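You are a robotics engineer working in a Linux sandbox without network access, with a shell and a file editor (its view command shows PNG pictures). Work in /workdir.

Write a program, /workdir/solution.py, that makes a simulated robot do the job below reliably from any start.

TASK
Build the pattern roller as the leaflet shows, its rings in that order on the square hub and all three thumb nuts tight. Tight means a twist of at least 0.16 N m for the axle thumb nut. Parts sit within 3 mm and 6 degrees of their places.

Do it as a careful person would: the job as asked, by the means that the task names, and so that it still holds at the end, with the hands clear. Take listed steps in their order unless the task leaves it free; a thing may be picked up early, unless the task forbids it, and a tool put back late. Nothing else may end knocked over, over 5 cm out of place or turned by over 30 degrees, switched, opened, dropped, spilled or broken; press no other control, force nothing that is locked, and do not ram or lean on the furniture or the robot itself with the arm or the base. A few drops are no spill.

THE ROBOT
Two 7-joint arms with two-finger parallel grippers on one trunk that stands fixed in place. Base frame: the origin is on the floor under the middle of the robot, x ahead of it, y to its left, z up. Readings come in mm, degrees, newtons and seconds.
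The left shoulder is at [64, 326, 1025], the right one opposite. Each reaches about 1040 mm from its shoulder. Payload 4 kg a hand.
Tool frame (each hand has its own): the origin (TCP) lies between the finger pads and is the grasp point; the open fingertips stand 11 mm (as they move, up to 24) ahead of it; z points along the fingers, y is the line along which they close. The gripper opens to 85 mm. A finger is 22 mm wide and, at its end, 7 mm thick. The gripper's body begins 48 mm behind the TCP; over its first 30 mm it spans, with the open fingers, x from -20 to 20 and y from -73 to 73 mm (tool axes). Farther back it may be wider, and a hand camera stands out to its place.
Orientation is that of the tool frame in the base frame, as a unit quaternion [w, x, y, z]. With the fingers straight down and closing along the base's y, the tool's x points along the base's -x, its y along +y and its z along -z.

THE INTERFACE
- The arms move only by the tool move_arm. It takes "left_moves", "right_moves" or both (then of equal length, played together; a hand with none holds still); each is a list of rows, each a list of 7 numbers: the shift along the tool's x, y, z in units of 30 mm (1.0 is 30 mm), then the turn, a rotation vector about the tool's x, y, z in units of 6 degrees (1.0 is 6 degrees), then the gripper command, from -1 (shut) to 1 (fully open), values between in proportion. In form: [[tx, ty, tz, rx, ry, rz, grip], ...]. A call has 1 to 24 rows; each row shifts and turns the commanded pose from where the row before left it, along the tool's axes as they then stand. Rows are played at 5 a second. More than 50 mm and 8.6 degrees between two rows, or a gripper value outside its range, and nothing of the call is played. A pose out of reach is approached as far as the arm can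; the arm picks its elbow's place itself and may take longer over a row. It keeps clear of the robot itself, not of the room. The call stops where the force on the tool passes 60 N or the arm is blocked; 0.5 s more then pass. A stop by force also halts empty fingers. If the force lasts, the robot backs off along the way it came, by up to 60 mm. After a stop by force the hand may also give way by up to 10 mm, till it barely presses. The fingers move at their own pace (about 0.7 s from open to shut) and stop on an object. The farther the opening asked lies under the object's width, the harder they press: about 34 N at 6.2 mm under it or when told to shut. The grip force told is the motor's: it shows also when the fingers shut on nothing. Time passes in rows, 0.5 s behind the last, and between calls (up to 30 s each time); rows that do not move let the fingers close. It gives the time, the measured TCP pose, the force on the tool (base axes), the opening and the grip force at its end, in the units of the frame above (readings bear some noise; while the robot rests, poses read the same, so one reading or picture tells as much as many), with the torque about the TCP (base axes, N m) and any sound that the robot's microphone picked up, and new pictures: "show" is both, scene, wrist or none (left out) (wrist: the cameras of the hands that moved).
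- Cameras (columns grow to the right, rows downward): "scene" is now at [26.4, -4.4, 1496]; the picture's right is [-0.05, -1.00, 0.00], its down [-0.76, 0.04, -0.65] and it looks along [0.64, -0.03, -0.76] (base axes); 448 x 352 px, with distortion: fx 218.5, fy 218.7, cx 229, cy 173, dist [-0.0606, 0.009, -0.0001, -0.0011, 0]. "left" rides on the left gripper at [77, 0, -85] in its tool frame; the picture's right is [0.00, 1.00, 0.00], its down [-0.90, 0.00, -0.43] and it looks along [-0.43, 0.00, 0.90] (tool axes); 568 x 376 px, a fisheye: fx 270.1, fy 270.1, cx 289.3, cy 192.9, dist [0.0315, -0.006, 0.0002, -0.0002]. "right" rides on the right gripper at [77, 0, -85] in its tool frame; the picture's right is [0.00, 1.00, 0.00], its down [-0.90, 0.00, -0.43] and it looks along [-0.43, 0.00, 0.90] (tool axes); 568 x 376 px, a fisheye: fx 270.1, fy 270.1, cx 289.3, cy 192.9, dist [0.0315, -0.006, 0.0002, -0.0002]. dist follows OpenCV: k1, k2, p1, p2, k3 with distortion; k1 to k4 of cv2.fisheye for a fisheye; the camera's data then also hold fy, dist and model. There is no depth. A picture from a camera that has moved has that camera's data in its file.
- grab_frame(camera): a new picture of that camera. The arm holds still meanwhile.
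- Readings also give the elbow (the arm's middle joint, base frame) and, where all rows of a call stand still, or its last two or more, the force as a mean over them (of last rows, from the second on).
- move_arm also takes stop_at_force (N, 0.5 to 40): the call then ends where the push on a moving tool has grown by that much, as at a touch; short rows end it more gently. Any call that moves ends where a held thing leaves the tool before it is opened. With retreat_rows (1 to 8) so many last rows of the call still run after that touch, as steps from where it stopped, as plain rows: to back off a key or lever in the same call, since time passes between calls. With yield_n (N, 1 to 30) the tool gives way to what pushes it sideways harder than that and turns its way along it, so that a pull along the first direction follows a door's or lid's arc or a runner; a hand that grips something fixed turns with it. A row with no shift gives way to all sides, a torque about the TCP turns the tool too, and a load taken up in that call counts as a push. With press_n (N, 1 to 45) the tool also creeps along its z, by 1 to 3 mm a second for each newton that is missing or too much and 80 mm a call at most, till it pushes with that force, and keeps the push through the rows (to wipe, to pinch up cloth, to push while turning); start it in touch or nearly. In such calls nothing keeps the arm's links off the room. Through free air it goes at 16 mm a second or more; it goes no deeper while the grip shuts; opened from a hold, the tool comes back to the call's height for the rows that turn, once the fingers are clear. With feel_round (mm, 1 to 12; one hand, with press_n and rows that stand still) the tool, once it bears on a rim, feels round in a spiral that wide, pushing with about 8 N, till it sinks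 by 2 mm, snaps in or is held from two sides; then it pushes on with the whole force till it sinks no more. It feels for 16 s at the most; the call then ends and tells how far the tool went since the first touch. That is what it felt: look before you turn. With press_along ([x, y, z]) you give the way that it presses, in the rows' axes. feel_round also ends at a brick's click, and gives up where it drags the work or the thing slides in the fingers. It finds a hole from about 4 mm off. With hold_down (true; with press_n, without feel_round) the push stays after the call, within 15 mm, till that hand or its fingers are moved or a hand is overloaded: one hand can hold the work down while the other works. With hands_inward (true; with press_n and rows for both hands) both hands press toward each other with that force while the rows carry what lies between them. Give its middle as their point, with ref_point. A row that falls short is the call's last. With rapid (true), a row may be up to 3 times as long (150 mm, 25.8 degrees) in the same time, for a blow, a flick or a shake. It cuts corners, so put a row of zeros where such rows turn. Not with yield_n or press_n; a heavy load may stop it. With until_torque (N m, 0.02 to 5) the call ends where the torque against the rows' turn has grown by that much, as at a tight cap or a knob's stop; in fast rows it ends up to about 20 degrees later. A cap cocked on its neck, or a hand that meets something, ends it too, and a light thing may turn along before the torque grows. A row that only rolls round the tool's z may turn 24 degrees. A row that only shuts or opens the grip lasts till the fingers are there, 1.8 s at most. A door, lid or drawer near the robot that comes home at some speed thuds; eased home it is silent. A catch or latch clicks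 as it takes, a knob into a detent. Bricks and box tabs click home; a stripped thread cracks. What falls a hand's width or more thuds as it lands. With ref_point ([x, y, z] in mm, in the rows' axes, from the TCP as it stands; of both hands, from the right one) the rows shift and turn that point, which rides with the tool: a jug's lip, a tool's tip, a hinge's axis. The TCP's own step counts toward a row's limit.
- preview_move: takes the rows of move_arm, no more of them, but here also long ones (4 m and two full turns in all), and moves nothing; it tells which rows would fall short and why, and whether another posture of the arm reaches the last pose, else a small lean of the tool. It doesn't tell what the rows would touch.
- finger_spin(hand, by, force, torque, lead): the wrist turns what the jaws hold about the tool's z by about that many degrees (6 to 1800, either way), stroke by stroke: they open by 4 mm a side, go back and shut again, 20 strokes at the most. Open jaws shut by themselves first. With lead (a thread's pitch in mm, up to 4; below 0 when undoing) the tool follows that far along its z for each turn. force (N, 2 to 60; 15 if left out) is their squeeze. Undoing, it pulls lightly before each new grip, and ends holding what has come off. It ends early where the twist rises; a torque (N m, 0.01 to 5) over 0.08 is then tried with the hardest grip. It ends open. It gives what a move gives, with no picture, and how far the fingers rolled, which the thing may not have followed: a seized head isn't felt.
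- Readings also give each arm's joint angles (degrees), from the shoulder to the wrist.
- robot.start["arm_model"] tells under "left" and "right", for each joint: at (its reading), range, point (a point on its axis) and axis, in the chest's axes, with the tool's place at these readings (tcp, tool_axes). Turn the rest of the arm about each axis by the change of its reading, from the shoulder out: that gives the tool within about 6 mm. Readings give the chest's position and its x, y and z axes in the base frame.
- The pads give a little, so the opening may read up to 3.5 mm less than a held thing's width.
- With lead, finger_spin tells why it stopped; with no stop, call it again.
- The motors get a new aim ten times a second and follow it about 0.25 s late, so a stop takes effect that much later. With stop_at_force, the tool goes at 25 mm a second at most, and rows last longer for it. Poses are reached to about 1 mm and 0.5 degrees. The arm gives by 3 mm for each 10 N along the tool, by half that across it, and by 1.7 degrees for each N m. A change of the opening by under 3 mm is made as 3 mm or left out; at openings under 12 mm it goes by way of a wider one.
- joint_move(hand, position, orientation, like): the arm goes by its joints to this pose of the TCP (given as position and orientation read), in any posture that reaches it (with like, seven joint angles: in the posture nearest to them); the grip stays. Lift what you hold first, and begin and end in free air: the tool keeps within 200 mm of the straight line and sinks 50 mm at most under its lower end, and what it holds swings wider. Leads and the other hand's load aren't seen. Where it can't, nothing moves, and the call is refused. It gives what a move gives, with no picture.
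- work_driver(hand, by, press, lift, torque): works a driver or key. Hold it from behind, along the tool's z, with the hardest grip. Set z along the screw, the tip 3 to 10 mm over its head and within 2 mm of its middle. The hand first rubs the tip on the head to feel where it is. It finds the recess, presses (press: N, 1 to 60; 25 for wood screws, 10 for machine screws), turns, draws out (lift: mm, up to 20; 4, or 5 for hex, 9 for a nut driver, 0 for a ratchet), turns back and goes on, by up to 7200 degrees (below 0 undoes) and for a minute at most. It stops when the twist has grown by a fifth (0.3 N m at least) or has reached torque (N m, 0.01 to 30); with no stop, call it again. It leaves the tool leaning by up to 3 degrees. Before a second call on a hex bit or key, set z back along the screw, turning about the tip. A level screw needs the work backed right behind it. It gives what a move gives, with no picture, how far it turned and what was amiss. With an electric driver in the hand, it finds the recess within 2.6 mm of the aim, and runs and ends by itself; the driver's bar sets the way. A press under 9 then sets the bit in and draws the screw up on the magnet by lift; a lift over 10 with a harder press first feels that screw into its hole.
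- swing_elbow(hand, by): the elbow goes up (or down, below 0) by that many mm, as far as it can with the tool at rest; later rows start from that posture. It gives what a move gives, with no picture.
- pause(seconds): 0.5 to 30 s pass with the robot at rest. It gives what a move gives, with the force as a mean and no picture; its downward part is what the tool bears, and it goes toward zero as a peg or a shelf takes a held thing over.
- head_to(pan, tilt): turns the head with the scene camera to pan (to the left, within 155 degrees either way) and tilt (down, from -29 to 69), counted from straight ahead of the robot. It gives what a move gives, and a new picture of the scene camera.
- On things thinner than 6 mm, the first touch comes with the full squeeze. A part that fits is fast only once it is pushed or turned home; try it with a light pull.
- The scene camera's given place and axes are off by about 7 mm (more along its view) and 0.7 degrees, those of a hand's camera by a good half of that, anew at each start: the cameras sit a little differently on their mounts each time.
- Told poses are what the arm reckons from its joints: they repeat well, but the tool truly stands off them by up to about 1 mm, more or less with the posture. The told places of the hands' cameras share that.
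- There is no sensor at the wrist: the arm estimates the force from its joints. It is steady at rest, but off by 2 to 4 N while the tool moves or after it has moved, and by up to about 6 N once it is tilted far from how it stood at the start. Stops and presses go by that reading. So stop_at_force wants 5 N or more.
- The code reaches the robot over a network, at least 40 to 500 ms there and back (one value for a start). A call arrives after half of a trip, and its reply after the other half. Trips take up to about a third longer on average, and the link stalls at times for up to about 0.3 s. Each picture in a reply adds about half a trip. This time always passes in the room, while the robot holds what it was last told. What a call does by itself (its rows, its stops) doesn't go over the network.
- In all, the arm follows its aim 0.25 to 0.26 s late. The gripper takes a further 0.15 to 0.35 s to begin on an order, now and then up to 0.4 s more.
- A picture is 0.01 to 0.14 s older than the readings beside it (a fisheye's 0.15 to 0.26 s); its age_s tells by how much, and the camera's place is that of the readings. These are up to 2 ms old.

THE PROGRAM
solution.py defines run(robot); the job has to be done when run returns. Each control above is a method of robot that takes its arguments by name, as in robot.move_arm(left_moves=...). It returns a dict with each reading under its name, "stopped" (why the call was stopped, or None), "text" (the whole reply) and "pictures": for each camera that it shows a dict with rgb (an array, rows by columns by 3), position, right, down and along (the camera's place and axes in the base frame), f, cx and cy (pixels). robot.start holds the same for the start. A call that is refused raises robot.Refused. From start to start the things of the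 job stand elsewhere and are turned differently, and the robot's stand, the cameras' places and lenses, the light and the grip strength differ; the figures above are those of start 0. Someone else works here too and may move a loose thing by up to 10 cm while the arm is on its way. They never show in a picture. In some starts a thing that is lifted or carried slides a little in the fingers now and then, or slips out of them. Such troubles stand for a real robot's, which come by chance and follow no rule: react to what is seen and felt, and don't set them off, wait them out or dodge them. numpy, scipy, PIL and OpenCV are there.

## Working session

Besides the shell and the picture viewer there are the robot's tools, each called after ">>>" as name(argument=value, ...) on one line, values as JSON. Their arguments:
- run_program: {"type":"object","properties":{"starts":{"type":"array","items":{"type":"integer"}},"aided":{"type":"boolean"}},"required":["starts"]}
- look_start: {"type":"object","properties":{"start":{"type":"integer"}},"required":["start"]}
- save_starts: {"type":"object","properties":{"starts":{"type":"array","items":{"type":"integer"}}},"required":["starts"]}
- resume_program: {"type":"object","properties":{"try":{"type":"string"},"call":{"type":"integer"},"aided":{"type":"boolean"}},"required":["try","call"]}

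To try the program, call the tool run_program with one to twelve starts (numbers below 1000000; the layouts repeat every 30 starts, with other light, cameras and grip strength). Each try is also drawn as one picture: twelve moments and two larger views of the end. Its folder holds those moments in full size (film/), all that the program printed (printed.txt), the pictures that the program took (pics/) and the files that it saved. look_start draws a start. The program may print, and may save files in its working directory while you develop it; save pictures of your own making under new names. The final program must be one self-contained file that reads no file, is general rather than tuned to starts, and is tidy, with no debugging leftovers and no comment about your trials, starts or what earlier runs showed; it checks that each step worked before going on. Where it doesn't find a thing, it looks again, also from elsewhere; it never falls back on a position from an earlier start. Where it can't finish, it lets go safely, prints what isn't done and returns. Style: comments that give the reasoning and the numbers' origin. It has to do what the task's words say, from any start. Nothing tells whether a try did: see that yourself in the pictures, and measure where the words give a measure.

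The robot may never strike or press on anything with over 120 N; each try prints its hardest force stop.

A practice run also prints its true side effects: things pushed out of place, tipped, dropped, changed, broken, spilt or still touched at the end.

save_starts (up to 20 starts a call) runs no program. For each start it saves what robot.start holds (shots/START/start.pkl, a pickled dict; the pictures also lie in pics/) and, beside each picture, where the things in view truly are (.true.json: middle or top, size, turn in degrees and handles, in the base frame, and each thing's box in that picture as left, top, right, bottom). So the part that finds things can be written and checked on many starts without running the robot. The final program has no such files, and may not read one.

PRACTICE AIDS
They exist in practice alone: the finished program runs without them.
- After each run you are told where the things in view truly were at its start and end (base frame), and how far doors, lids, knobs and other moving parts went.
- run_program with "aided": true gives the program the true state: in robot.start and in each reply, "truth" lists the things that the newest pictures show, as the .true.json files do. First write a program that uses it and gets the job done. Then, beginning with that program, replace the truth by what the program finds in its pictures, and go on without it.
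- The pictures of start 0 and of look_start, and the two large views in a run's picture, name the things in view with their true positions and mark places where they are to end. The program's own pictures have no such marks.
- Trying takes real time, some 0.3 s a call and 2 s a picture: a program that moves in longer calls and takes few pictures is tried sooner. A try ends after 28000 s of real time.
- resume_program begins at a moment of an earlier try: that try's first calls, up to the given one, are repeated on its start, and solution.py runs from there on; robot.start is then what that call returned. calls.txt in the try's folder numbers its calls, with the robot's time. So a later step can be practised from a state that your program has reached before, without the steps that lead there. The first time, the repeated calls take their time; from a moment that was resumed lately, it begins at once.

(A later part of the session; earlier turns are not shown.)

```bash
cd /workdir && cat e15.py e16.py e19.py tro.sh ed.py dev.py; ls runs | sed 's/_.*//' | sort | uniq -c | tail -8; grep -h "probe" runs/02[6-9]_*/notes.txt | sed 's/.*probe h//; s/ F.*//' | sort -n | awk '{a[NR]=$1} END{print NR, a[1],a[2],a[3],a[int(NR/10)],a[int(NR/2)],a[int(NR*.9)],a[NR-2],a[NR-1],a[NR]}'; grep -h "lower h.*/118.5" runs/02[6-9]_*/notes.txt | sed 's/.*lower h//; s/\/.*//' | sort -n | tr '\n' ' '
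```

```text
# replay the close looks of first picks; compare with truth
from rv import *
import functools, rv, re
from multiprocessing import Pool
np.set_printoptions(precision=1,suppress=True,linewidth=200)
rv.log_of=functools.lru_cache(1)(rv.log_of); rv.pics=functools.lru_cache(1)(rv.pics)
class H(Handler):
    def __init__(s): s.bench=Bench()
    def note(s,*w): s.last=w[0]
class Pl:
    def tool(s,*a): return shift(z=2000)
    class hold: width=27
def one(r):
    L=open(f'runs/{r}/notes.txt').read().split('\n'); T=truth_of(int(r.split('start')[1])); out=[]; done=set()
    for i,l in enumerate(L[:-3]):
        if ' plan ' not in l: continue
        k=l.split()[2]; m=np.array(re.search(r'at \[([^\]]*)\]',l)[1].split(),float); t0=float(l.split()[0])
        ts=[]; j=i+1
        while ' look ' in L[j] or (' plan ' in L[j] and L[j].split()[2]==k and 'down' not in L[j-1]):
            if ' look ' in L[j]: ts.append(float(L[j].split()[0]))
            j+=1
        if ' grip ' not in L[j] or ' look ' in L[i-1] or k in('frame','handle','plate'): continue
        tr=[t for t in T if NAME.get(t['name'][:4])==k and norm(np.array(t['centre'])-m)<7]
        if not tr: continue
        S=state_of(r,t0+.6); h=H(); b=h.bench; b.boards=S['boards']; b.leaflet=S['leaflet']; b.frame=Part(KINDS['frame'],S['frame'])
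        b.loose=[Part(KINDS[n],p) for n,p in S['loose']]; p=min(b.loose,key=lambda p:norm(p.middle-m)); p0=p.pose; pl=Pl()
        if norm(p.middle-m)>3: continue
        try:
            for t in ts:
                v=view_at(r,t)
                class A: view=staticmethod(lambda:v)
                pl.arm=A; h.check(p,pl)
        except Trouble: out.append((r,k,'TROUBLE')); continue
        tilt=tr[0].get('tilt',0); a=angle_between(p.pose[:3,2],EZ); e=min(abs(a-tilt),abs(180-a-tilt))
        out.append((r,k,tilt,e,distance_between(p.pose,p0,p.kind)[1],*(p.middle-tr[0]['centre']),float(h.last.split()[2][1:]),ts[-1]))
    return out
if __name__=='__main__':
    with Pool(2) as P: R=sum(P.map(one,sum([runs(a) for a in sys.argv[2:]],[]),1),[])
    pickle.dump(R,open(f'/tmp/e15_{sys.argv[1]}.pkl','wb'))
    for x in R:
        if len(x)==3 or x[3]>3.5 or x[4]>5 or abs(x[7])>1.6 or np.hypot(x[5],x[6])>3: print(*x[:3],np.array(x[3:]))
    for name,sel in(('level',lambda x:x[2] in(0,180)),('lean',lambda x:x[2] not in(0,180))):
        A=np.array([x[3:9] for x in R if len(x)>3 and sel(x)]); print(name,len(A),'rms',np.round(np.sqrt((A**2).mean(0)),2).tolist())
# planning for a nut in any attitude
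from rv import *
import time
np.set_printoptions(precision=1,suppress=True,linewidth=200)
class FakeArm(Arm):
    def __init__(s,name):
        s.name=name; s.side=1 if name=='left' else -1; s.shoulder=np.array([64.,326*s.side,1025])
class H(Builder):
    def __init__(s): s.bench=Bench(); s.arms=[FakeArm('left'),FakeArm('right')]
    def note(s,*w): s.last=w
def desc(T): return f"az{heading(np.cross(EZ,T[:3,1])):.0f}/l{np.degrees(np.arctan2(T[2,0],-T[2,2])):.0f}"+(f"s{np.degrees(np.arcsin(T[2,1])):.0f}" if abs(T[2,1])>.1 else "")
def setup(r,t):
    S=state_of(r,t); j=H(); b=j.bench; b.boards=S['boards']; b.leaflet=S['leaflet']
    b.frame=Part(KINDS['frame'],S['frame']); b.fitted=[Part(KINDS[n],p) for n,p in S['fitted']]
    if b.fitted: b.add(b.fitted.pop())
    return j
if __name__=='__main__':
    j=setup('028_start94',800); b=j.bench
    for tilt in (180,160,90,47):
      for yaw in (0,90,180,270)[:1 if tilt==180 else 4]:
        k=KINDS['nut']; R=turn(yaw*EZ)@turn(tilt*EX); p=Part(k,pose(np.array([685,-117,730.])-R@k.shape.middle,R)); p.pose=shift(z=sunk(p,b.boards))@p.pose; b.loose=[p]
        goals=[(b.frame.pose@s,0.) for s in STEPS[-1].seats()]
        d=best_plan(b,j.arms,p,goals,True); t0=time.time(); sp=j.spare_places(p,goals[0][0]); s=best_plan(b,j.arms,p,sp,False)
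        print(tilt,yaw,'direct %.1f'%d.cost,'spare %.1f'%s.cost,len(sp),'%.1fs'%(time.time()-t0), s.arm and (s.arm.name,desc(s.tool(p,b.boards)),desc(s.goal@s.ideal),round(angle_between(s.goal[:3,2],EZ))))
# planning chain for fallen parts: e19.py step[,step] 
from e16 import *
import functools, rv
from multiprocessing import Pool
rv.log_of=functools.lru_cache(1)(rv.log_of)
class G(H):
    def take(s,part,plan):
        s.chain.append(f"{plan.arm.name[0]}{plan.cost:.0f}"); s.part=part; return True
    def set_down(s,arm,goal,measure=True):
        p=s.part; p.pose=goal
        if p.kind.name=='bush': p.pose=toppled(p)
        p.pose=at_rest(p,s.bench.boards); s.chain[-1]+=f">{angle_between(p.pose[:3,2],EZ):.0f}"
    def hold_frame(s):
        arm=s.arms[1]; arm.pose=np.eye(4); arm.force=0; arm.reply={'stopped':None}
        def feel(g,force): arm.pose=g; s.chain.append(f"PUSH{g[:2,3].round()}"); s.pushed=True
        arm.feel=feel
    def free_frame(s): pass
TILTS=dict(sleeve=(0,90),bush=(0,111,180),hub=(0,95),leaf=(0,90),flower=(90,),spacer=(0,),foam=(0,90),handle=(0,),plate=(0,),nut=(0,47,90,180))
S=[k for n,k,_ in rv.log_of('028_start94') if n=='mark' and k[0]=='state']
def one(a):
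    n,tilt,seed=a; rng=np.random.default_rng(seed); st=S[n][3]; step=STEPS[n]; k=step.kind
    j=G(); b=j.bench; b.boards=st['boards']; b.leaflet=st['leaflet']; b.frame=Part(KINDS['frame'],st['frame'])
    b.fitted=[Part(KINDS[m],p) for m,p in st['fitted']]
    if b.fitted: b.add(b.fitted.pop())
    b.loose=[Part(KINDS[m],p) for m,p in st['loose']]; b.loose.remove([p for p in b.loose if p.kind is k][0])
    obst=b.obstacles(None); obst=obst[obst[:,2]>BOARD+1]
    while True:
        xy=np.r_[rng.uniform(540,740),rng.uniform(-110,110),730] if 'near' in sys.argv else np.r_[rng.uniform(520,800),rng.uniform(-300,300),730]; R=turn(rng.uniform(0,360)*EZ)@turn(tilt*EX)@turn((90*rng.integers(4) if k.fold in(1,4) and tilt else 0)*EZ*(k.name!='handle'))
        p=Part(k,pose(xy-R@k.shape.middle,R)); p.pose=shift(z=sunk(p,b.boards))@p.pose
        d=k.shape.distance(apply(inv(p.pose),obst)).min()
        if d>1 and not at_edge(p,b.boards): break
    b.loose.append(p); j.chain=[]; t0=time.time()
    for _ in range(4):
        j.pushed=False
        try: j.fetch([p],[(b.frame.pose@s,0.) for s in step.seats()],True); r='ok'
        except Trouble as t: r='FAIL '+str(t)[:12]
        if not j.pushed: break
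    return f"{k.name}{n} t{tilt} {xy[:2].round()} yaw{heading(R[:,2] if tilt%180 else R[:,0]):.0f} d{d:.0f} {' '.join(j.chain)} {r} {time.time()-t0:.0f}s"
if __name__=='__main__':
    A=[(n,t,s) for n in eval(sys.argv[1]) for t in TILTS[STEPS[n].kind.name] for s in range(100*n+t,100*n+t+int(sys.argv[2]))]
    with Pool(2) as p: O=p.map(one,A,1)
    import collections
    for key in dict.fromkeys(' '.join(o.split()[:2]) for o in O):
        L=[o for o in O if o.startswith(key+' ')]; print(key,sum(' ok ' in o for o in L),'/',len(L),'regrips',[o.count('>') for o in L])
        for o in L:
            if 'FAIL' in o or 'PUSH' in o or 'v' in sys.argv: print('    ',o)
#!/bin/sh
for d in $(ls -d runs/$1_* | sort -t t -k3 -n); do echo "== $d $(tail -n1 $d/notes.txt | cut -c1-40)"; sed 's/; the commanded.*//' $d/notes.txt | awk '/STEP/{s=$5" "$(NF-1)} /TROUBLE|refused/{print "["s"] " substr($0,1,130)}'; done
def sub(f,a,b):
    f='src/'+f+'.py'; s=open(f).read(); assert s.count(a)==1,(f,s.count(a),a); open(f,'w').write(s.replace(a,b))
def between(f,a,b,new):
    f='src/'+f+'.py'; s=open(f).read(); i=s.index(a); k=s.index(b,i) if b else len(s); open(f,'w').write(s[:i]+new+s[k:])
import pickle,numpy as np,cv2,sys
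from scipy.spatial.transform import Rotation as Rot
np.set_printoptions(precision=2,suppress=True,linewidth=200)
def q2R(q): return Rot.from_quat([q[1],q[2],q[3],q[0]]).as_matrix()
def load(run):
    start,log=pickle.load(open(f'/workdir/runs/{run}/log.pkl','rb'))
    out=[];last=dict(start);tag=''
    for h in [h for h in('left','right') if h in start['pictures']]:
        out.append(dict(hand=h,pic=start['pictures'][h],r=start,tag='start',i=0))
    for i,(n,k,r) in enumerate(log):
        if n=='mark': tag=k; continue
        if 'left_position' in r: last=r
        for h,p in r.get('pictures',{}).items():
            out.append(dict(hand=h,pic=p,r=last,tag=tag,i=i,truth=r.get('truth'))); tag=''
    return out
      1 022
      1 023
      6 024
     12 025
     12 026
     12 027
     12 028
     12 029
135 126.3 126.4 126.4 127.0 128.2 129.2 129.9 130.0 130.6
116.0 117.8 117.9 118.3 118.3 118.4 118.4 118.4 118.4 118.4 118.4 118.4 118.4 118.4 118.4 118.4 118.4 118.4 118.5 118.5 118.5 118.5 118.5 118.5 118.5 118.5 118.5 118.5 118.5 118.5 118.5 118.5 118.5 118.5 118.5 118.6 118.6 118.6 118.6 118.6 118.6 118.6 118.6 118.6 118.6 118.6 118.6 118.6 118.6 118.6 118.6 118.6 118.6 118.6 118.7 118.7 118.7 118.7 118.7 118.7 118.7 118.7 118.7 118.7 118.7 118.7 118.7 118.7 118.7 118.7 118.7 118.7 118.7 118.7 118.7 118.7 118.7 118.7 118.7 118.7 118.7 118.7 118.7 118.7 118.7 118.7 118.7 118.7 118.7 118.8 118.8 118.8 118.8 118.8 118.8 118.8 118.8 118.8 118.8 118.8 118.8 118.8 118.8 118.8 118.8 118.8 118.8 118.8 118.8 118.8 118.8 118.8 118.8 118.8 118.9 118.9 118.9 118.9 118.9 118.9 118.9 118.9 118.9 118.9 118.9 119.0 119.0 119.0 119.0 119.0 119.1 119.4 121.6 121.7 122.1 125.1 125.2 125.2 125.2 125.2 125.3 125.3 125.3 125.4 125.4 125.4 125.4 125.5 125.5 125.5 125.5 125.5 125.5 125.5 125.5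 125.5 125.6 125.6 125.6 125.6 125.6 125.6 125.6 125.6 125.6 125.7 125.7 125.7 125.7 125.7 125.7 125.7 125.7 125.7 125.7 125.7 125.7 125.7 125.7 125.7 125.8 125.8 125.8 125.8 125.8 125.8 125.8 125.9 125.9 125.9 125.9 125.9 125.9 125.9 125.9 126.0 126.0 126.0 126.0 126.0 126.1 126.1 126.1 126.1 126.1 126.2 126.2 126.2 126.3 126.3 126.3 126.4 126.4 126.4 126.4 126.4 126.5 126.5 126.5 126.5 126.5 126.6 126.6 126.6 126.6 126.6 126.6 126.6 126.7 126.7 126.7 126.7 126.7 126.7 126.7 126.7 126.7 126.7 126.7 126.7 126.7 126.7 126.7 126.7 126.7 126.7 126.7 126.7 126.7 126.7 126.7 126.8 126.8 126.8 126.8 126.8 126.8 126.8 126.8 126.8 126.8 126.8 126.8 126.8 126.8 126.8 126.8 126.8 126.8 126.8 126.8 126.8 126.8 126.8 126.8 126.8 126.8 126.9 126.9 126.9 126.9 126.9 126.9 126.9 126.9 126.9 126.9 126.9 126.9 126.9 126.9 126.9 126.9 126.9 126.9 126.9 126.9 126.9 126.9 126.9 126.9 126.9 126.9 126.9 126.9 126.9 126.9 126.9 126.9 126.9 126.9 126.9 127.0 127.0 127.0 127.0 127.0 127.0 127.0 127.0 127.0 127.0 127.0 127.0 127.0 127.0 127.0 127.0 127.0 127.0 127.0 127.0 127.0 127.0 127.0 127.0 127.0 127.0 127.0 127.0 127.0 127.0 127.0 127.0 127.0 127.0 127.0 127.0 127.0 127.0 127.1 127.1 127.1 127.1 127.1 127.1 127.1 127.1 127.1 127.1 127.1 127.1 127.1 127.1 127.1 127.1 127.1 127.2 127.2 127.2 127.2 127.3 127.3 127.3 127.3 127.3 
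```

```bash
cd /workdir && cat src/17_hand.py src/10_geom.py
```

```text
# ---------------------------------------------------------------- the hand

CAMERA = pose((77, 0, -85), np.array([[0, 1, 0], [-0.90259, 0, -0.43051], [-0.43051, 0, 0.90259]]).T)
WRIST = 309.5


def tip_ahead(gap):
    """How far the fingertips stand ahead of the TCP: they swing on links of 57.5 mm (11 mm open, 24 shut)."""
    return np.sqrt(57.5 ** 2 - (gap / 2 - 5.7) ** 2) - 33.0


def leaning(azimuth, lean):
    """Tool axes with the fingers leaning out from straight down toward the azimuth, camera on top."""
    return turn(azimuth * EZ) @ turn(-lean * EY) @ np.diag([1.0, -1.0, -1.0])


@lru_cache(None)
def hand_solids(gap):
    """The hand in the tool frame: two pads first, then the fingers' links, then all behind the palm."""
    half, tip = gap / 2, tip_ahead(gap)
    links = [(11, tip - 37.5, (half, half + 7.5), tip, (half, half + 7.5)),
             (11, tip - 37.5, (half + 3, half + 18), tip - 8, (half + 3, half + 12)),
             (13.5, tip - 58, (half + 1, half + 32), tip - 34, (half + 1, half + 23)),
             (19.5, -80, (6, 20), tip - 40, (half + 1, half + 13)),
             (14, -92, (25, 71 - 0.15 * half), tip - 52, (half + 15, half + 33))]
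    solids = [Solid(rectangle(-x, x, *back), z0, z1, rectangle(-x, x, *front), spin(side))
              for x, z0, back, z1, front in links for side in (0, 180)]
    palm = Solid(rectangle(-22, 22, -38, 38), -90, -50, rectangle(-16, 16, -24, 24))
    return solids + [palm, Solid(circle(39, sides=12), -140, -88), Solid(circle(46, sides=12), -340, -140),
                     Solid(rectangle(-58, -30, -21, 21), -123, -83), Solid(square(30), -29, 0, place=CAMERA),
                     Solid(rectangle(30, 72, -46, 46), -165, -140)]


# ---------------------------------------------------------------- poses (4 x 4, mm and degrees)

EX, EY, EZ = np.eye(3)


def turn(vector):
    """Rotation matrix of a rotation vector in degrees."""
    return cv2.Rodrigues(np.radians(np.asarray(vector, float)))[0]


def turn_vector(R):
    return np.degrees(Rotation.from_matrix(R).as_rotvec())


def pose(p=(0, 0, 0), R=np.eye(3)):
    T = np.eye(4)
    T[:3, :3], T[:3, 3] = R, p
    return T


def inv(T):
    return pose(-T[:3, 3] @ T[:3, :3], T[:3, :3].T)


def apply(T, points):
    return np.asarray(points, float) @ T[:3, :3].T + T[:3, 3]


def shift(x=0.0, y=0.0, z=0.0):
    return pose((x, y, z))


def spin(degrees, axis=EZ):
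    return pose(R=turn(degrees * axis))


def norm(v):
    return float(np.linalg.norm(v))


def unit(v):
    return np.asarray(v, float) / (norm(v) + 1e-12)


def wrap(angle, period=360.0):
    return (angle + period / 2) % period - period / 2


def heading(v):
    return float(np.degrees(np.arctan2(v[1], v[0])))


def angle_between(a, b):
    return float(np.degrees(np.arccos(np.clip(unit(a) @ unit(b), -1, 1))))


def tip_onto(a, b):
    """The smallest rotation that takes direction a to direction b."""
    axis = np.cross(a, b)
    if norm(axis) < 1e-9:
        axis = np.cross(a, EX if abs(a[0]) < 0.9 else EY)
    return turn(unit(axis) * angle_between(a, b))


def about(point, R):
    """The motion that turns things by R about a point."""
    return pose(point - R @ point, R)


# ---------------------------------------------------------------- shapes

def circle(radius, x=0.0, y=0.0, sides=40):
    a = np.arange(sides) * 2 * np.pi / sides
    return np.c_[x + radius * np.cos(a), y + radius * np.sin(a)]


def rectangle(x0, x1, y0, y1):
    return np.array([[x0, y0], [x1, y0], [x1, y1], [x0, y1]], float)


def square(side, x=0.0, y=0.0):
    return rectangle(x - side / 2, x + side / 2, y - side / 2, y + side / 2)


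class Solid:
    """A convex body between a lower and an upper outline (anticlockwise), or a hole of that form."""

    def __init__(self, outline, z0, z1, upper=None, place=np.eye(4), hole=False):
        upper = outline if upper is None else upper
        self.form, self.place, n = (outline, z0, z1, upper), place, len(outline)
        self.lo = apply(place, np.c_[outline, np.full(n, z0)])
        self.hi = apply(place, np.c_[upper, np.full(n, z1)])
        self.hole = hole
        sides = np.cross(np.roll(self.lo, -1, 0) - self.lo, self.hi - self.lo)
        sides /= np.linalg.norm(sides, axis=1, keepdims=True)
        self.normals = np.vstack([sides, -place[:3, 2], place[:3, 2]])
        self.offsets = np.sum(self.normals * np.vstack([self.lo, self.lo[0], self.hi[0]]), 1)
        self.corners = np.vstack([self.lo, self.hi])
        self.middle = self.corners.mean(0)

    def moved(self, motion):
        return Solid(*self.form, motion @ self.place)

    @cached_property
    def skin(self):
        """Points all over the surface, in cells of 5 mm: too close for a finger to fit between them."""
        def filled(a, b):
            return np.linspace(a, b, int(np.linalg.norm(b - a, axis=-1).max() / 4) + 2)
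        rims = np.array([self.lo, self.hi])
        lo, hi = filled(rims, np.roll(rims, -1, 1)).swapaxes(0, 1).reshape(2, -1, 3)
        points = np.vstack([self.lo, self.hi] + [filled(a, b).reshape(-1, 3) for a, b in
                                                 ((lo, hi), (lo, lo.mean(0)), (hi, hi.mean(0)))])
        return points[np.unique(np.floor(points / 5), axis=0, return_index=True)[1]]

    def edges(self):
        """Each edge as start, end and the normals of the two faces that meet in it."""
        n = len(self.lo)
        for i in range(n):
            j = (i + 1) % n
            side = self.normals[i]
            if self.hole:
                yield self.lo[i], self.lo[j], self.normals[n], self.normals[n]
                yield self.hi[i], self.hi[j], self.normals[n + 1], self.normals[n + 1]
            else:
                yield self.lo[i], self.lo[j], self.normals[n], side
                yield self.hi[i], self.hi[j], self.normals[n + 1], side
                yield self.lo[j], self.hi[j], side, self.normals[j]

    def distance(self, points):
        """Signed distance to the surface; near corners it errs on the small, safe side."""
        return (points @ self.normals.T - self.offsets).max(-1)

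    def hides(self, eye, points, margin):
        """Which points this body, grown by the margin, covers as seen from the eye."""
        room = self.offsets + margin - self.normals @ eye
        rate = (points - eye) @ self.normals.T
        t = room / np.where(np.abs(rate) < 1e-9, 1e-9, rate)
        enter = np.where(rate <= -1e-9, t, 0.0).max(1)
        leave = np.where(rate > -1e-9, t, 1.0).min(1)
        return enter < np.minimum(leave, 1.0)

    def passes(self, eye, points, margin):
        """Which points the eye sees clean through this hole, narrowed by the margin."""
        through = np.full(len(points), margin > 0)
        for normal, offset in zip(self.normals[-2:], self.offsets[-2:]):
            t = (offset - normal @ eye) / ((points - eye) @ normal + 1e-9)
            through &= ((eye + t[:, None] * (points - eye)) @ self.normals[:-2].T < self.offsets[:-2] - margin).all(1)
        return through


class Shape:
    """Solids and holes, with points along all edges that a picture could show."""

    def __init__(self, *solids, spacing=1.2):
        self.solids, self.holes = [s for s in solids if not s.hole], [s for s in solids if s.hole]
        rows = []
        for number, solid in enumerate(solids):
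            for a, b, n1, n2 in solid.edges():
                count = max(1, int(norm(b - a) / spacing))
                for t in (np.arange(count) + 0.5) / count:
                    rows.append(np.r_[a + t * (b - a), unit(b - a), n1, n2, solid.hole, number])
        rows = np.array(rows).reshape(-1, 14)
        # Edges that touch or lie inside another solid are not on the surface's outline.
        for number, solid in enumerate(solids):
            if not solid.hole:
                buried = solid.distance(rows[:, :3] + 0.3 * (rows[:, 6:9] + rows[:, 9:12])) < -0.05
                rows = rows[~buried | (rows[:, 13] == number) | (rows[:, 12] > 0)]
        self.points, self.tangents, self.n1, self.n2 = np.split(rows[:, :12], 4, axis=1)
        self.on_hole, self.owner = rows[:, 12] > 0, rows[:, 13].astype(int)
        self.crease = self.on_hole | (np.sum(self.n1 * self.n2, 1) < 0.7)
        self.corners = np.vstack([solid.corners for solid in self.solids])
        self.known = {}
        self.middle = (self.corners.min(0) + self.corners.max(0)) / 2
        self.radius = np.linalg.norm(self.corners - self.middle, axis=1).max()

    @cached_property
    def skin(self):
        return np.vstack([solid.skin for solid in self.solids])

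    @cached_property
    def core(self):
        """Points well within the material, where a picture has the part's own colour."""
        points = np.vstack([s.middle + 0.8 * (s.skin - s.middle) for s in self.solids])
        for hole in self.holes:
            points = points[hole.distance(points) > 1]
        return points[::max(1, len(points) // 80)]

    def distance(self, points):
        return np.min([s.distance(points) for s in self.solids], 0)

    def hides(self, eye, points, margin):
        hidden = np.zeros(len(points), bool)
        for solid in self.solids:
            hidden |= solid.hides(eye, points, margin)
        for hole in self.holes:
            hidden &= ~hole.passes(eye, points, margin)
        return hidden

    def seen(self, eye):
        """Numbers of the edge points that show from the eye: outlines and creases, unless covered."""
        view = eye - self.points
        front1, front2 = np.sum(view * self.n1, 1) > 0, np.sum(view * self.n2, 1) > 0
        index = np.flatnonzero((front1 != front2) | (front1 & self.crease))
        return index[~self.hides(eye, self.points[index], -0.25)]

    def seen_from(self, eye):
        """Some 50 of the points that show, for a rough search; eyes within about 10 degrees share one answer."""
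        key = tuple(np.round(unit(eye - self.middle) * 5))
            index = self.seen(self.middle + 300 * unit(key))
            self.known[key] = index[::max(1, len(index) // 50)]
```

```bash
cd /workdir && cat src/20_cam.py src/22_calib.py src/24_boards.py
```

```text
# ---------------------------------------------------------------- hand cameras

class View:
    """One fisheye picture with the camera's pose (x right, y down, z along).

    told is the pose as the robot reckons it; mount is how the camera really sits off that.
    """

    def __init__(self, picture, gap, mount):
        self.rgb = np.asarray(picture["rgb"], np.float32)
        self.f = np.array([picture["f"], picture.get("fy", picture["f"])], float)
        self.centre = np.array([picture["cx"], picture["cy"]], float)
        self.dist = np.asarray(picture["dist"], float)
        u, _, v = np.linalg.svd(np.array([picture["right"], picture["down"], picture["along"]], float).T)
        self.told = pose(picture["position"], u @ v)
        self.smooth = cv2.GaussianBlur(self.rgb, (0, 0), 0.7)
        self.gap = gap
        self.remount(mount)

    def place(self, camera):
        self.pose, self.eye, self.back = camera, camera[:3, 3], inv(camera)

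    def remount(self, mount):
        """Sets the camera's pose, and marks the pixels that are inside the lens's circle and beside the fingers."""
        self.place(self.told @ mount)
        free = np.zeros(self.rgb.shape[:2], np.uint8)
        cv2.circle(free, tuple(int(c) for c in self.centre), int(1.06 * self.f[0]), 1, -1)
        for solid in hand_solids(round(self.gap))[:11]:
            outline = self.pixels_of(apply(inv(CAMERA @ mount), solid.skin))
            cv2.fillConvexPoly(free, cv2.convexHull(np.round(outline).astype(np.int32)), 0)
        free[:3] = free[-3:] = free[:, :3] = free[:, -3:] = 0
        self.free = cv2.erode(free, np.ones((3, 3), np.uint8)) > 0

    def stretch(self, angle):
        return 1 + np.polyval(np.r_[self.dist[3::-1], 0.0], angle * angle)

    def pixels_of(self, local):
        r = np.hypot(local[..., 0], local[..., 1]) + 1e-9
        angle = np.arctan2(r, local[..., 2])
        return self.centre + self.f * local[..., :2] * (angle * self.stretch(angle) / r)[..., None]

    def pixels(self, points):
        return self.pixels_of(apply(self.back, points))

    def rays(self, pixels):
        xy = (np.asarray(pixels, float) - self.centre) / self.f
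        r = np.hypot(xy[..., 0], xy[..., 1]) + 1e-9
        angle = r
        for _ in range(6):
            angle = r / self.stretch(angle)
        local = np.concatenate([xy * (np.sin(angle) / r)[..., None], np.cos(angle)[..., None]], -1)
        return local @ self.pose[:3, :3].T

    def on_level(self, pixels, z):
        rays = self.rays(pixels)
        return self.eye + rays * ((z - self.eye[2]) / np.minimum(rays[..., 2:], -1e-3))

    @cached_property
    def edge_maps(self):
        """For eight directions across an edge: how clearly one runs there, from 0 to 1."""
        dx, dy = (cv2.Sobel(self.smooth, -1, a, 1 - a, scale=1 / 8) for a in (1, 0))
        change = [np.linalg.norm(np.cos(a) * dx + np.sin(a) * dy, axis=2) for a in np.arange(8) * np.pi / 8]
        # Grain gives about 1.5 grey levels a pixel.
        clear = [np.maximum(change[k] - change[k - 4] - 1.5, 0) for k in range(8)]
        return np.array([cv2.GaussianBlur(c / (c + 4), (0, 0), 1.6) for c in clear], np.float32)

    def coloured(self, kind):
        tint = tints(self.smooth, self.white)
        return np.all((tint > kind.low) & (tint < kind.high), -1).astype(np.float32)

    def shows(self, pixels):
        return self.free.take(self.cells(pixels))

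    def cells(self, pixels):
        rows, columns = self.free.shape
        return (np.clip(pixels[..., 1] + 0.5, 0, rows - 1).astype(int) * columns
                + np.clip(pixels[..., 0] + 0.5, 0, columns - 1).astype(int))


def sample(image, pixels):
    grid = np.asarray(pixels, np.float32).reshape(len(pixels), -1, 2)
    values = cv2.remap(image, grid, None, cv2.INTER_LINEAR, borderMode=cv2.BORDER_REPLICATE)
    return values.reshape(pixels.shape[:-1] + image.shape[2:])


def edge_points(view, shape, relative, covers=()):
    """The shape's visible edge points, their pixels and their normals in the picture.

    relative is the shape's pose in the camera's frame; covers are (shape, pose) pairs, likewise.
    """
    index = shape.seen(inv(relative)[:3, 3])
    local = apply(relative, shape.points[index])
    pixels = view.pixels_of(local)
    along = view.pixels_of(local + 0.1 * shape.tangents[index] @ relative[:3, :3].T) - pixels
    length = np.linalg.norm(along, axis=1)
    # Edges that run nearly along the line of sight have no usable direction.
    keep = view.shows(pixels) & (length * np.linalg.norm(local, axis=1) > 0.03 * view.f[0])
    for other, place in covers:
        back = inv(place)
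        keep &= ~other.hides(back[:3, 3], apply(back, local), 1.0)
    normals = along[keep][:, ::-1] * [1, -1] / length[keep, None]
    return index[keep], pixels[keep], normals


def edge_profile(view, pixels, normals, reach):
    """Colour change per pixel across each edge, at half-pixel steps within the reach."""
    steps = np.arange(-2 * round(reach) - 2, 2 * round(reach) + 3) * 0.5
    along = normals[:, ::-1] * [1, -1]
    line = pixels[:, None] + steps[:, None] * normals[:, None]
    colour = sum(sample(view.smooth, line + k * along[:, None]) for k in (-1, 0, 1)) / 3
    return steps[1:-1], np.linalg.norm(colour[:, 2:] - colour[:, :-2], axis=2)


def find_edges(view, pixels, normals, reach):
    """Offset and strength of the most likely picture edge across each model edge point."""
    steps, change = edge_profile(view, pixels, normals, reach)
    middle = change[:, 1:-1]
    peak = (middle >= change[:, :-2]) & (middle > change[:, 2:])
    merit = peak * np.sqrt(middle) * np.exp(-0.5 * (steps[1:-1] / (0.7 * reach)) ** 2)
    best = merit.argmax(1) + 1
    rows = np.arange(len(best))
    a, b, c = change[rows, best - 1], change[rows, best], change[rows, best + 1]
    offset = steps[best] + 0.25 * np.clip((a - c) / np.minimum(a - 2 * b + c, -1e-6), -1, 1)
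    return offset, np.where(merit.max(1) > 0, b, 0.0)


def fit_edges(layout, spread, reaches=(6, 4, 3, 2, 2), start=None):
    """Gauss-Newton fit of parameters x so that model edges lie on picture edges.

    layout(x) lists (view, shape, pose in the camera's frame, covers); spread is each parameter's
    prior standard deviation about zero. Returns x and its covariance.
    """
    spread = np.asarray(spread, float)
    x = np.zeros(len(spread)) if start is None else np.array(start, float)
    information = np.diag(spread ** -2.0)
    for reach in reaches:
        now = layout(x)
        nudged = [layout(x + 0.01 * e) for e in np.eye(len(x))]
        slopes, offsets, weights = [], [], []
        for k, (view, shape, relative, covers) in enumerate(now):
            index, pixels, normals = edge_points(view, shape, relative, covers)
            if len(index) < 4:
                continue
            offset, strength = find_edges(view, pixels, normals, reach)
            moved = view.pixels_of(np.array([apply(n[k][2], n[k][1].points[index]) for n in nudged]))
            slopes.append(np.sum((moved - pixels) * normals, 2).T / 0.01)
            offsets.append(offset)
            # Grain alone gives changes of 2 to 3 grey levels a pixel; real edges count fully from 15.
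            weights.append(np.clip((strength - 3) / 12, 0, 1))
        if not slopes:
            break
        J, r, w = np.vstack(slopes), np.concatenate(offsets), np.concatenate(weights)
        step = np.zeros(len(x))
        for width in np.geomspace(0.6 * reach, 0.2 * reach, 5):
            robust = w / (1 + ((r - J @ step) / width) ** 2) ** 2
            information = (J.T * robust) @ J + np.diag(spread ** -2.0)
            step = np.linalg.solve(information, J.T @ (robust * r) - x / spread ** 2)
        x = x + step
    return x, np.linalg.inv(information)


def nudge(x):
    """A small motion: three shifts and a rotation vector."""
    return pose(x[:3], turn(x[3:6]))


def fit_pose(views, shape, rough, spread, covers=(), reaches=(6, 4, 3, 2, 2), axes=None):
    """The shape's pose that suits the pictures' edges, near the rough one.

    spread tells how far it may be off: along three axes (mm) and round them (degrees). These are
    the axes of the given pose, or else the base's through the shape's middle.
    """
    axes = pose(apply(rough, shape.middle)) if axes is None else axes
    free = np.flatnonzero(spread)

    def moved(x):
        change = np.zeros(6)
        change[free] = x
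        return axes @ nudge(change) @ inv(axes) @ rough

    hidden = [[(other, view.back @ place) for other, place in covers] for view in views]

    def layout(x):
        place = moved(x)
        return [(view, shape, view.back @ place, cover) for view, cover in zip(views, hidden)]

    return moved(fit_edges(layout, np.array(spread, float)[free], reaches)[0])


# ---------------------------------------------------------------- the table from above

# Maps of the table have one cell a millimetre: rows go along x and columns along y, from this corner.
MAP_CORNER, MAP_SIZE = np.array([430.0, -720.0]), (600, 1440)


def map_cells(points):
    cells = np.clip(np.round(points[..., :2] - MAP_CORNER), 0, np.array(MAP_SIZE) - 1).astype(int)
    return cells[..., 0], cells[..., 1]


def lookup(table_map, points):
    return table_map[map_cells(points)]


def from_above(view, z):
    """The picture laid out on the level z, and where it has something to show."""
    x, y = np.meshgrid(*(c + 4 * np.arange(n // 4) + 1.5 for c, n in zip(MAP_CORNER, MAP_SIZE)), indexing="ij")
    points = np.dstack([x, y, np.full(x.shape, z)])
    pixels = view.pixels(points)
    # Beyond 520 mm a pixel covers more than 2 x 4 mm of the table.
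    valid = view.shows(pixels) & (np.linalg.norm(points - view.eye, axis=2) < 520)
    pixels = cv2.resize(pixels.astype(np.float32), MAP_SIZE[::-1])
    valid = cv2.resize(valid.astype(np.float32), MAP_SIZE[::-1]) > 0.99
    return cv2.remap(view.rgb, pixels, None, cv2.INTER_CUBIC).clip(0, 255), valid


def tints(rgb, reference=(0.0, 0.0, 0.0)):
    """Logarithms of red over green, blue over green and green: shade and exposure change only the last."""
    r, g, b = np.moveaxis(np.log(rgb + 8.0), -1, 0)
    return np.stack([r - g, b - g, g], -1) - np.asarray(reference, np.float32)


def table_tint(views):
    """The table's grey-green as this camera gives it: the commonest nearly grey colour on the table's level."""
    seen = np.vstack([tints(rgb[::4, ::4][valid[::4, ::4]]) for rgb, valid in (from_above(v, TABLE) for v in views)])
    tint = np.array([-0.06, -0.04, 5.1])
    for width in (0.14, 0.1, 0.07, 0.05):
        tint = np.median(seen[np.all(np.abs(seen - tint) < [width, width, 0.7], 1)], 0)
    return tint


def disc(diameter):
    return cv2.getStructuringElement(cv2.MORPH_ELLIPSE, (diameter, diameter))


def track_stains(views):
    """Follows paint stains on the table from picture to picture: rows of stain, picture, column and row."""
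    maps = []
    for view in views:
        rgb, valid = from_above(view, TABLE)
        tint = tints(cv2.GaussianBlur(rgb, (0, 0), 0.8), view.white)
        bare = np.all(np.abs(tint) < [0.07, 0.07, 0.35], -1).astype(np.uint8)
        bare = cv2.erode(cv2.morphologyEx(bare, cv2.MORPH_CLOSE, disc(13)) & valid, disc(27), borderValue=0)
        maps.append((tint[..., 2] - cv2.GaussianBlur(tint[..., 2], (0, 0), 6), bare))
    rows, stain = [], 0
    for detail, bare in maps:
        bare[:30] = bare[-30:] = bare[:, :30] = bare[:, -30:] = 0
    for detail, bare in maps:
        corners = cv2.goodFeaturesToTrack(detail, 40, 0.01, 14, mask=bare, blockSize=9)
        for x, y in [] if corners is None else corners[:, 0].astype(int):
            found = []
            for number, (other, valid) in enumerate(maps):
                match = cv2.matchTemplate(other[y - 22:y + 23, x - 22:x + 23], detail[y - 10:y + 11, x - 10:x + 11],
                                          cv2.TM_CCOEFF_NORMED)
                _, best, _, (a, b) = cv2.minMaxLoc(match)
                if valid[y, x] and best > 0.88 and 0 < a < 24 and 0 < b < 24:
                    fine = [0.5 * (m[0] - m[2]) / min(m[0] - 2 * m[1] + m[2], -1e-6)
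                            for m in (match[b - 1:b + 2, a], match[b, a - 1:a + 2])]
                    place = MAP_CORNER + [y + b - 12, x + a - 12] + fine
                    found.append([stain, number, *views[number].pixels(np.r_[place, TABLE])])
            if len(found) >= 3:
                rows, stain = rows + found, stain + 1
    return np.array(rows).reshape(-1, 4)


def calibrate(views):
    """Finds how the camera sits on its mount: it must put each stain on one spot of the table in all pictures.

    The mount is off by some millimetres and tenths of a degree. Each told pose adds an error of its
    own (0.3 mm, 0.04 degrees), which is estimated along with it so that it does not bend the result.
    """
    spread = np.r_[3, 3, 6, 0.6, 0.6, 0.6, np.tile([0.3, 0.3, 0.3, 0.04, 0.04, 0.04], len(views))]
    x = np.zeros(len(spread))
    for _ in range(2):
        rows = track_stains(views)
        stain, number = rows[:, :2].astype(int).T
        places, slopes = np.zeros((len(rows), 2)), np.zeros((len(rows), 2, len(x)))
        for k, view in enumerate(views):
            pixels, here, spots = rows[number == k, 2:], view.pose, []
            for change in np.vstack([np.zeros(6), 0.01 * np.eye(6)]):
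                view.place(here @ nudge(change))
                spots.append(view.on_level(pixels, TABLE)[:, :2])
            view.place(here)
            places[number == k] = spots[0]
            slope = np.stack(spots[1:], -1) / 0.01 - spots[0][..., None] / 0.01
            slopes[number == k, :, :6] = slopes[number == k, :, 6 * k + 6:6 * k + 12] = slope
        step, together = np.zeros(len(x)), stain[:, None] == stain
        weight = np.ones(len(rows))
        for width in (3, 1.5, 0.8, 0.5, 0.4, 0.4):
            centring = np.eye(len(rows)) - together * weight / (together @ weight)[:, None]
            r, J = centring @ places, np.tensordot(centring, slopes, 1)
            # Matches are good to about 0.25 mm.
            weighted = J * weight[:, None, None] / 0.25 ** 2
            information = np.einsum("nia,nib->ab", weighted, J) + np.diag(spread ** -2.0)
            step = -np.linalg.solve(information, np.einsum("nia,ni->a", weighted, r) + x / spread ** 2)
            weight = 1e-6 + 1 / (1 + np.sum((r + J @ step) ** 2, 1) / width ** 2) ** 2
        x = x + step
        for k, view in enumerate(views):
            view.remount(nudge(x[:6] + x[6 * k + 6:6 * k + 12]))
    return nudge(x[:6])


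def share_map(views, z, test):
    """In cells of 4 mm on the level z: the share of the pictures whose tint there passes the test."""
    passed, count = np.zeros((2, *MAP_SIZE), np.float32)
    for view in views:
        rgb, valid = from_above(view, z)
        passed += valid & test(*np.moveaxis(tints(rgb, view.white), -1, 0))
        count += valid
    return cv2.resize(passed / np.maximum(count, 1), None, fx=0.25, fy=0.25, interpolation=cv2.INTER_AREA)


def best_outline(shares, outside, region):
    """Pose and score of an outline that has the colour just within it and not just outside.

    outside(points) is the distance from the outline; region(x, y) tells where its origin may be.
    """
    cells = np.dstack(np.meshgrid(np.arange(-240, 241, 4.0), np.arange(-240, 241, 4.0), indexing="ij"))
    x, y = np.meshgrid(*(c + 4 * np.arange(n) + 1.5 for c, n in zip(MAP_CORNER, shares.shape)), indexing="ij")
    found = []
    for yaw in range(-24, 25, 2):
        distance = outside(cells @ turn(yaw * EZ)[:2, :2])
        within, without = (distance < 0) & (distance > -40), (distance > 0) & (distance < 16)
        score = region(x, y) * cv2.filter2D(shares, -1, within / within.sum() - without / without.sum(),
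                                            borderType=cv2.BORDER_CONSTANT)
        best = score.argmax()
        found.append((pose([x.flat[best], y.flat[best], TABLE], turn(yaw * EZ)), score.flat[best]))
    return max(found, key=lambda entry: entry[1])


def find_boards(views):
    """Poses of the two tan boards, the left one first."""
    tan = share_map(views, BOARD, lambda red, blue, _: (red - blue > 0.27) & (red > 0.1) & (blue < -0.14))
    boards = []
    for side in (1, -1):
        rough, score = best_outline(tan, lambda p: (np.abs(p) - BOARD_SIZE / 2).max(-1), lambda x, y: y * side > 0)
        if score < 0.3:
            raise Trouble("a board wasn't found")
        boards.append(fit_pose(views, SHAPES["board"], rough, (5, 5, 0, 0, 0, 3)))
    return boards


def find_leaflet(views, boards):
    """The middle of the leaflet's foot, which stands behind the boards and hides the table from there on."""
    covered = share_map(views, TABLE, lambda red, blue, light: (light > 0.2) | (np.hypot(red, blue) > 0.13))
    middle = (boards[0][:3, 3] + boards[1][:3, 3]) / 2
    return best_outline(covered, lambda p: np.where(p[..., 0] > 40, np.inf, np.maximum(-p[..., 0], np.abs(p[..., 1]) - 205)),
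                        lambda x, y: (x > middle[0] + 170) & (np.abs(y - middle[1]) < 300))[0]
```

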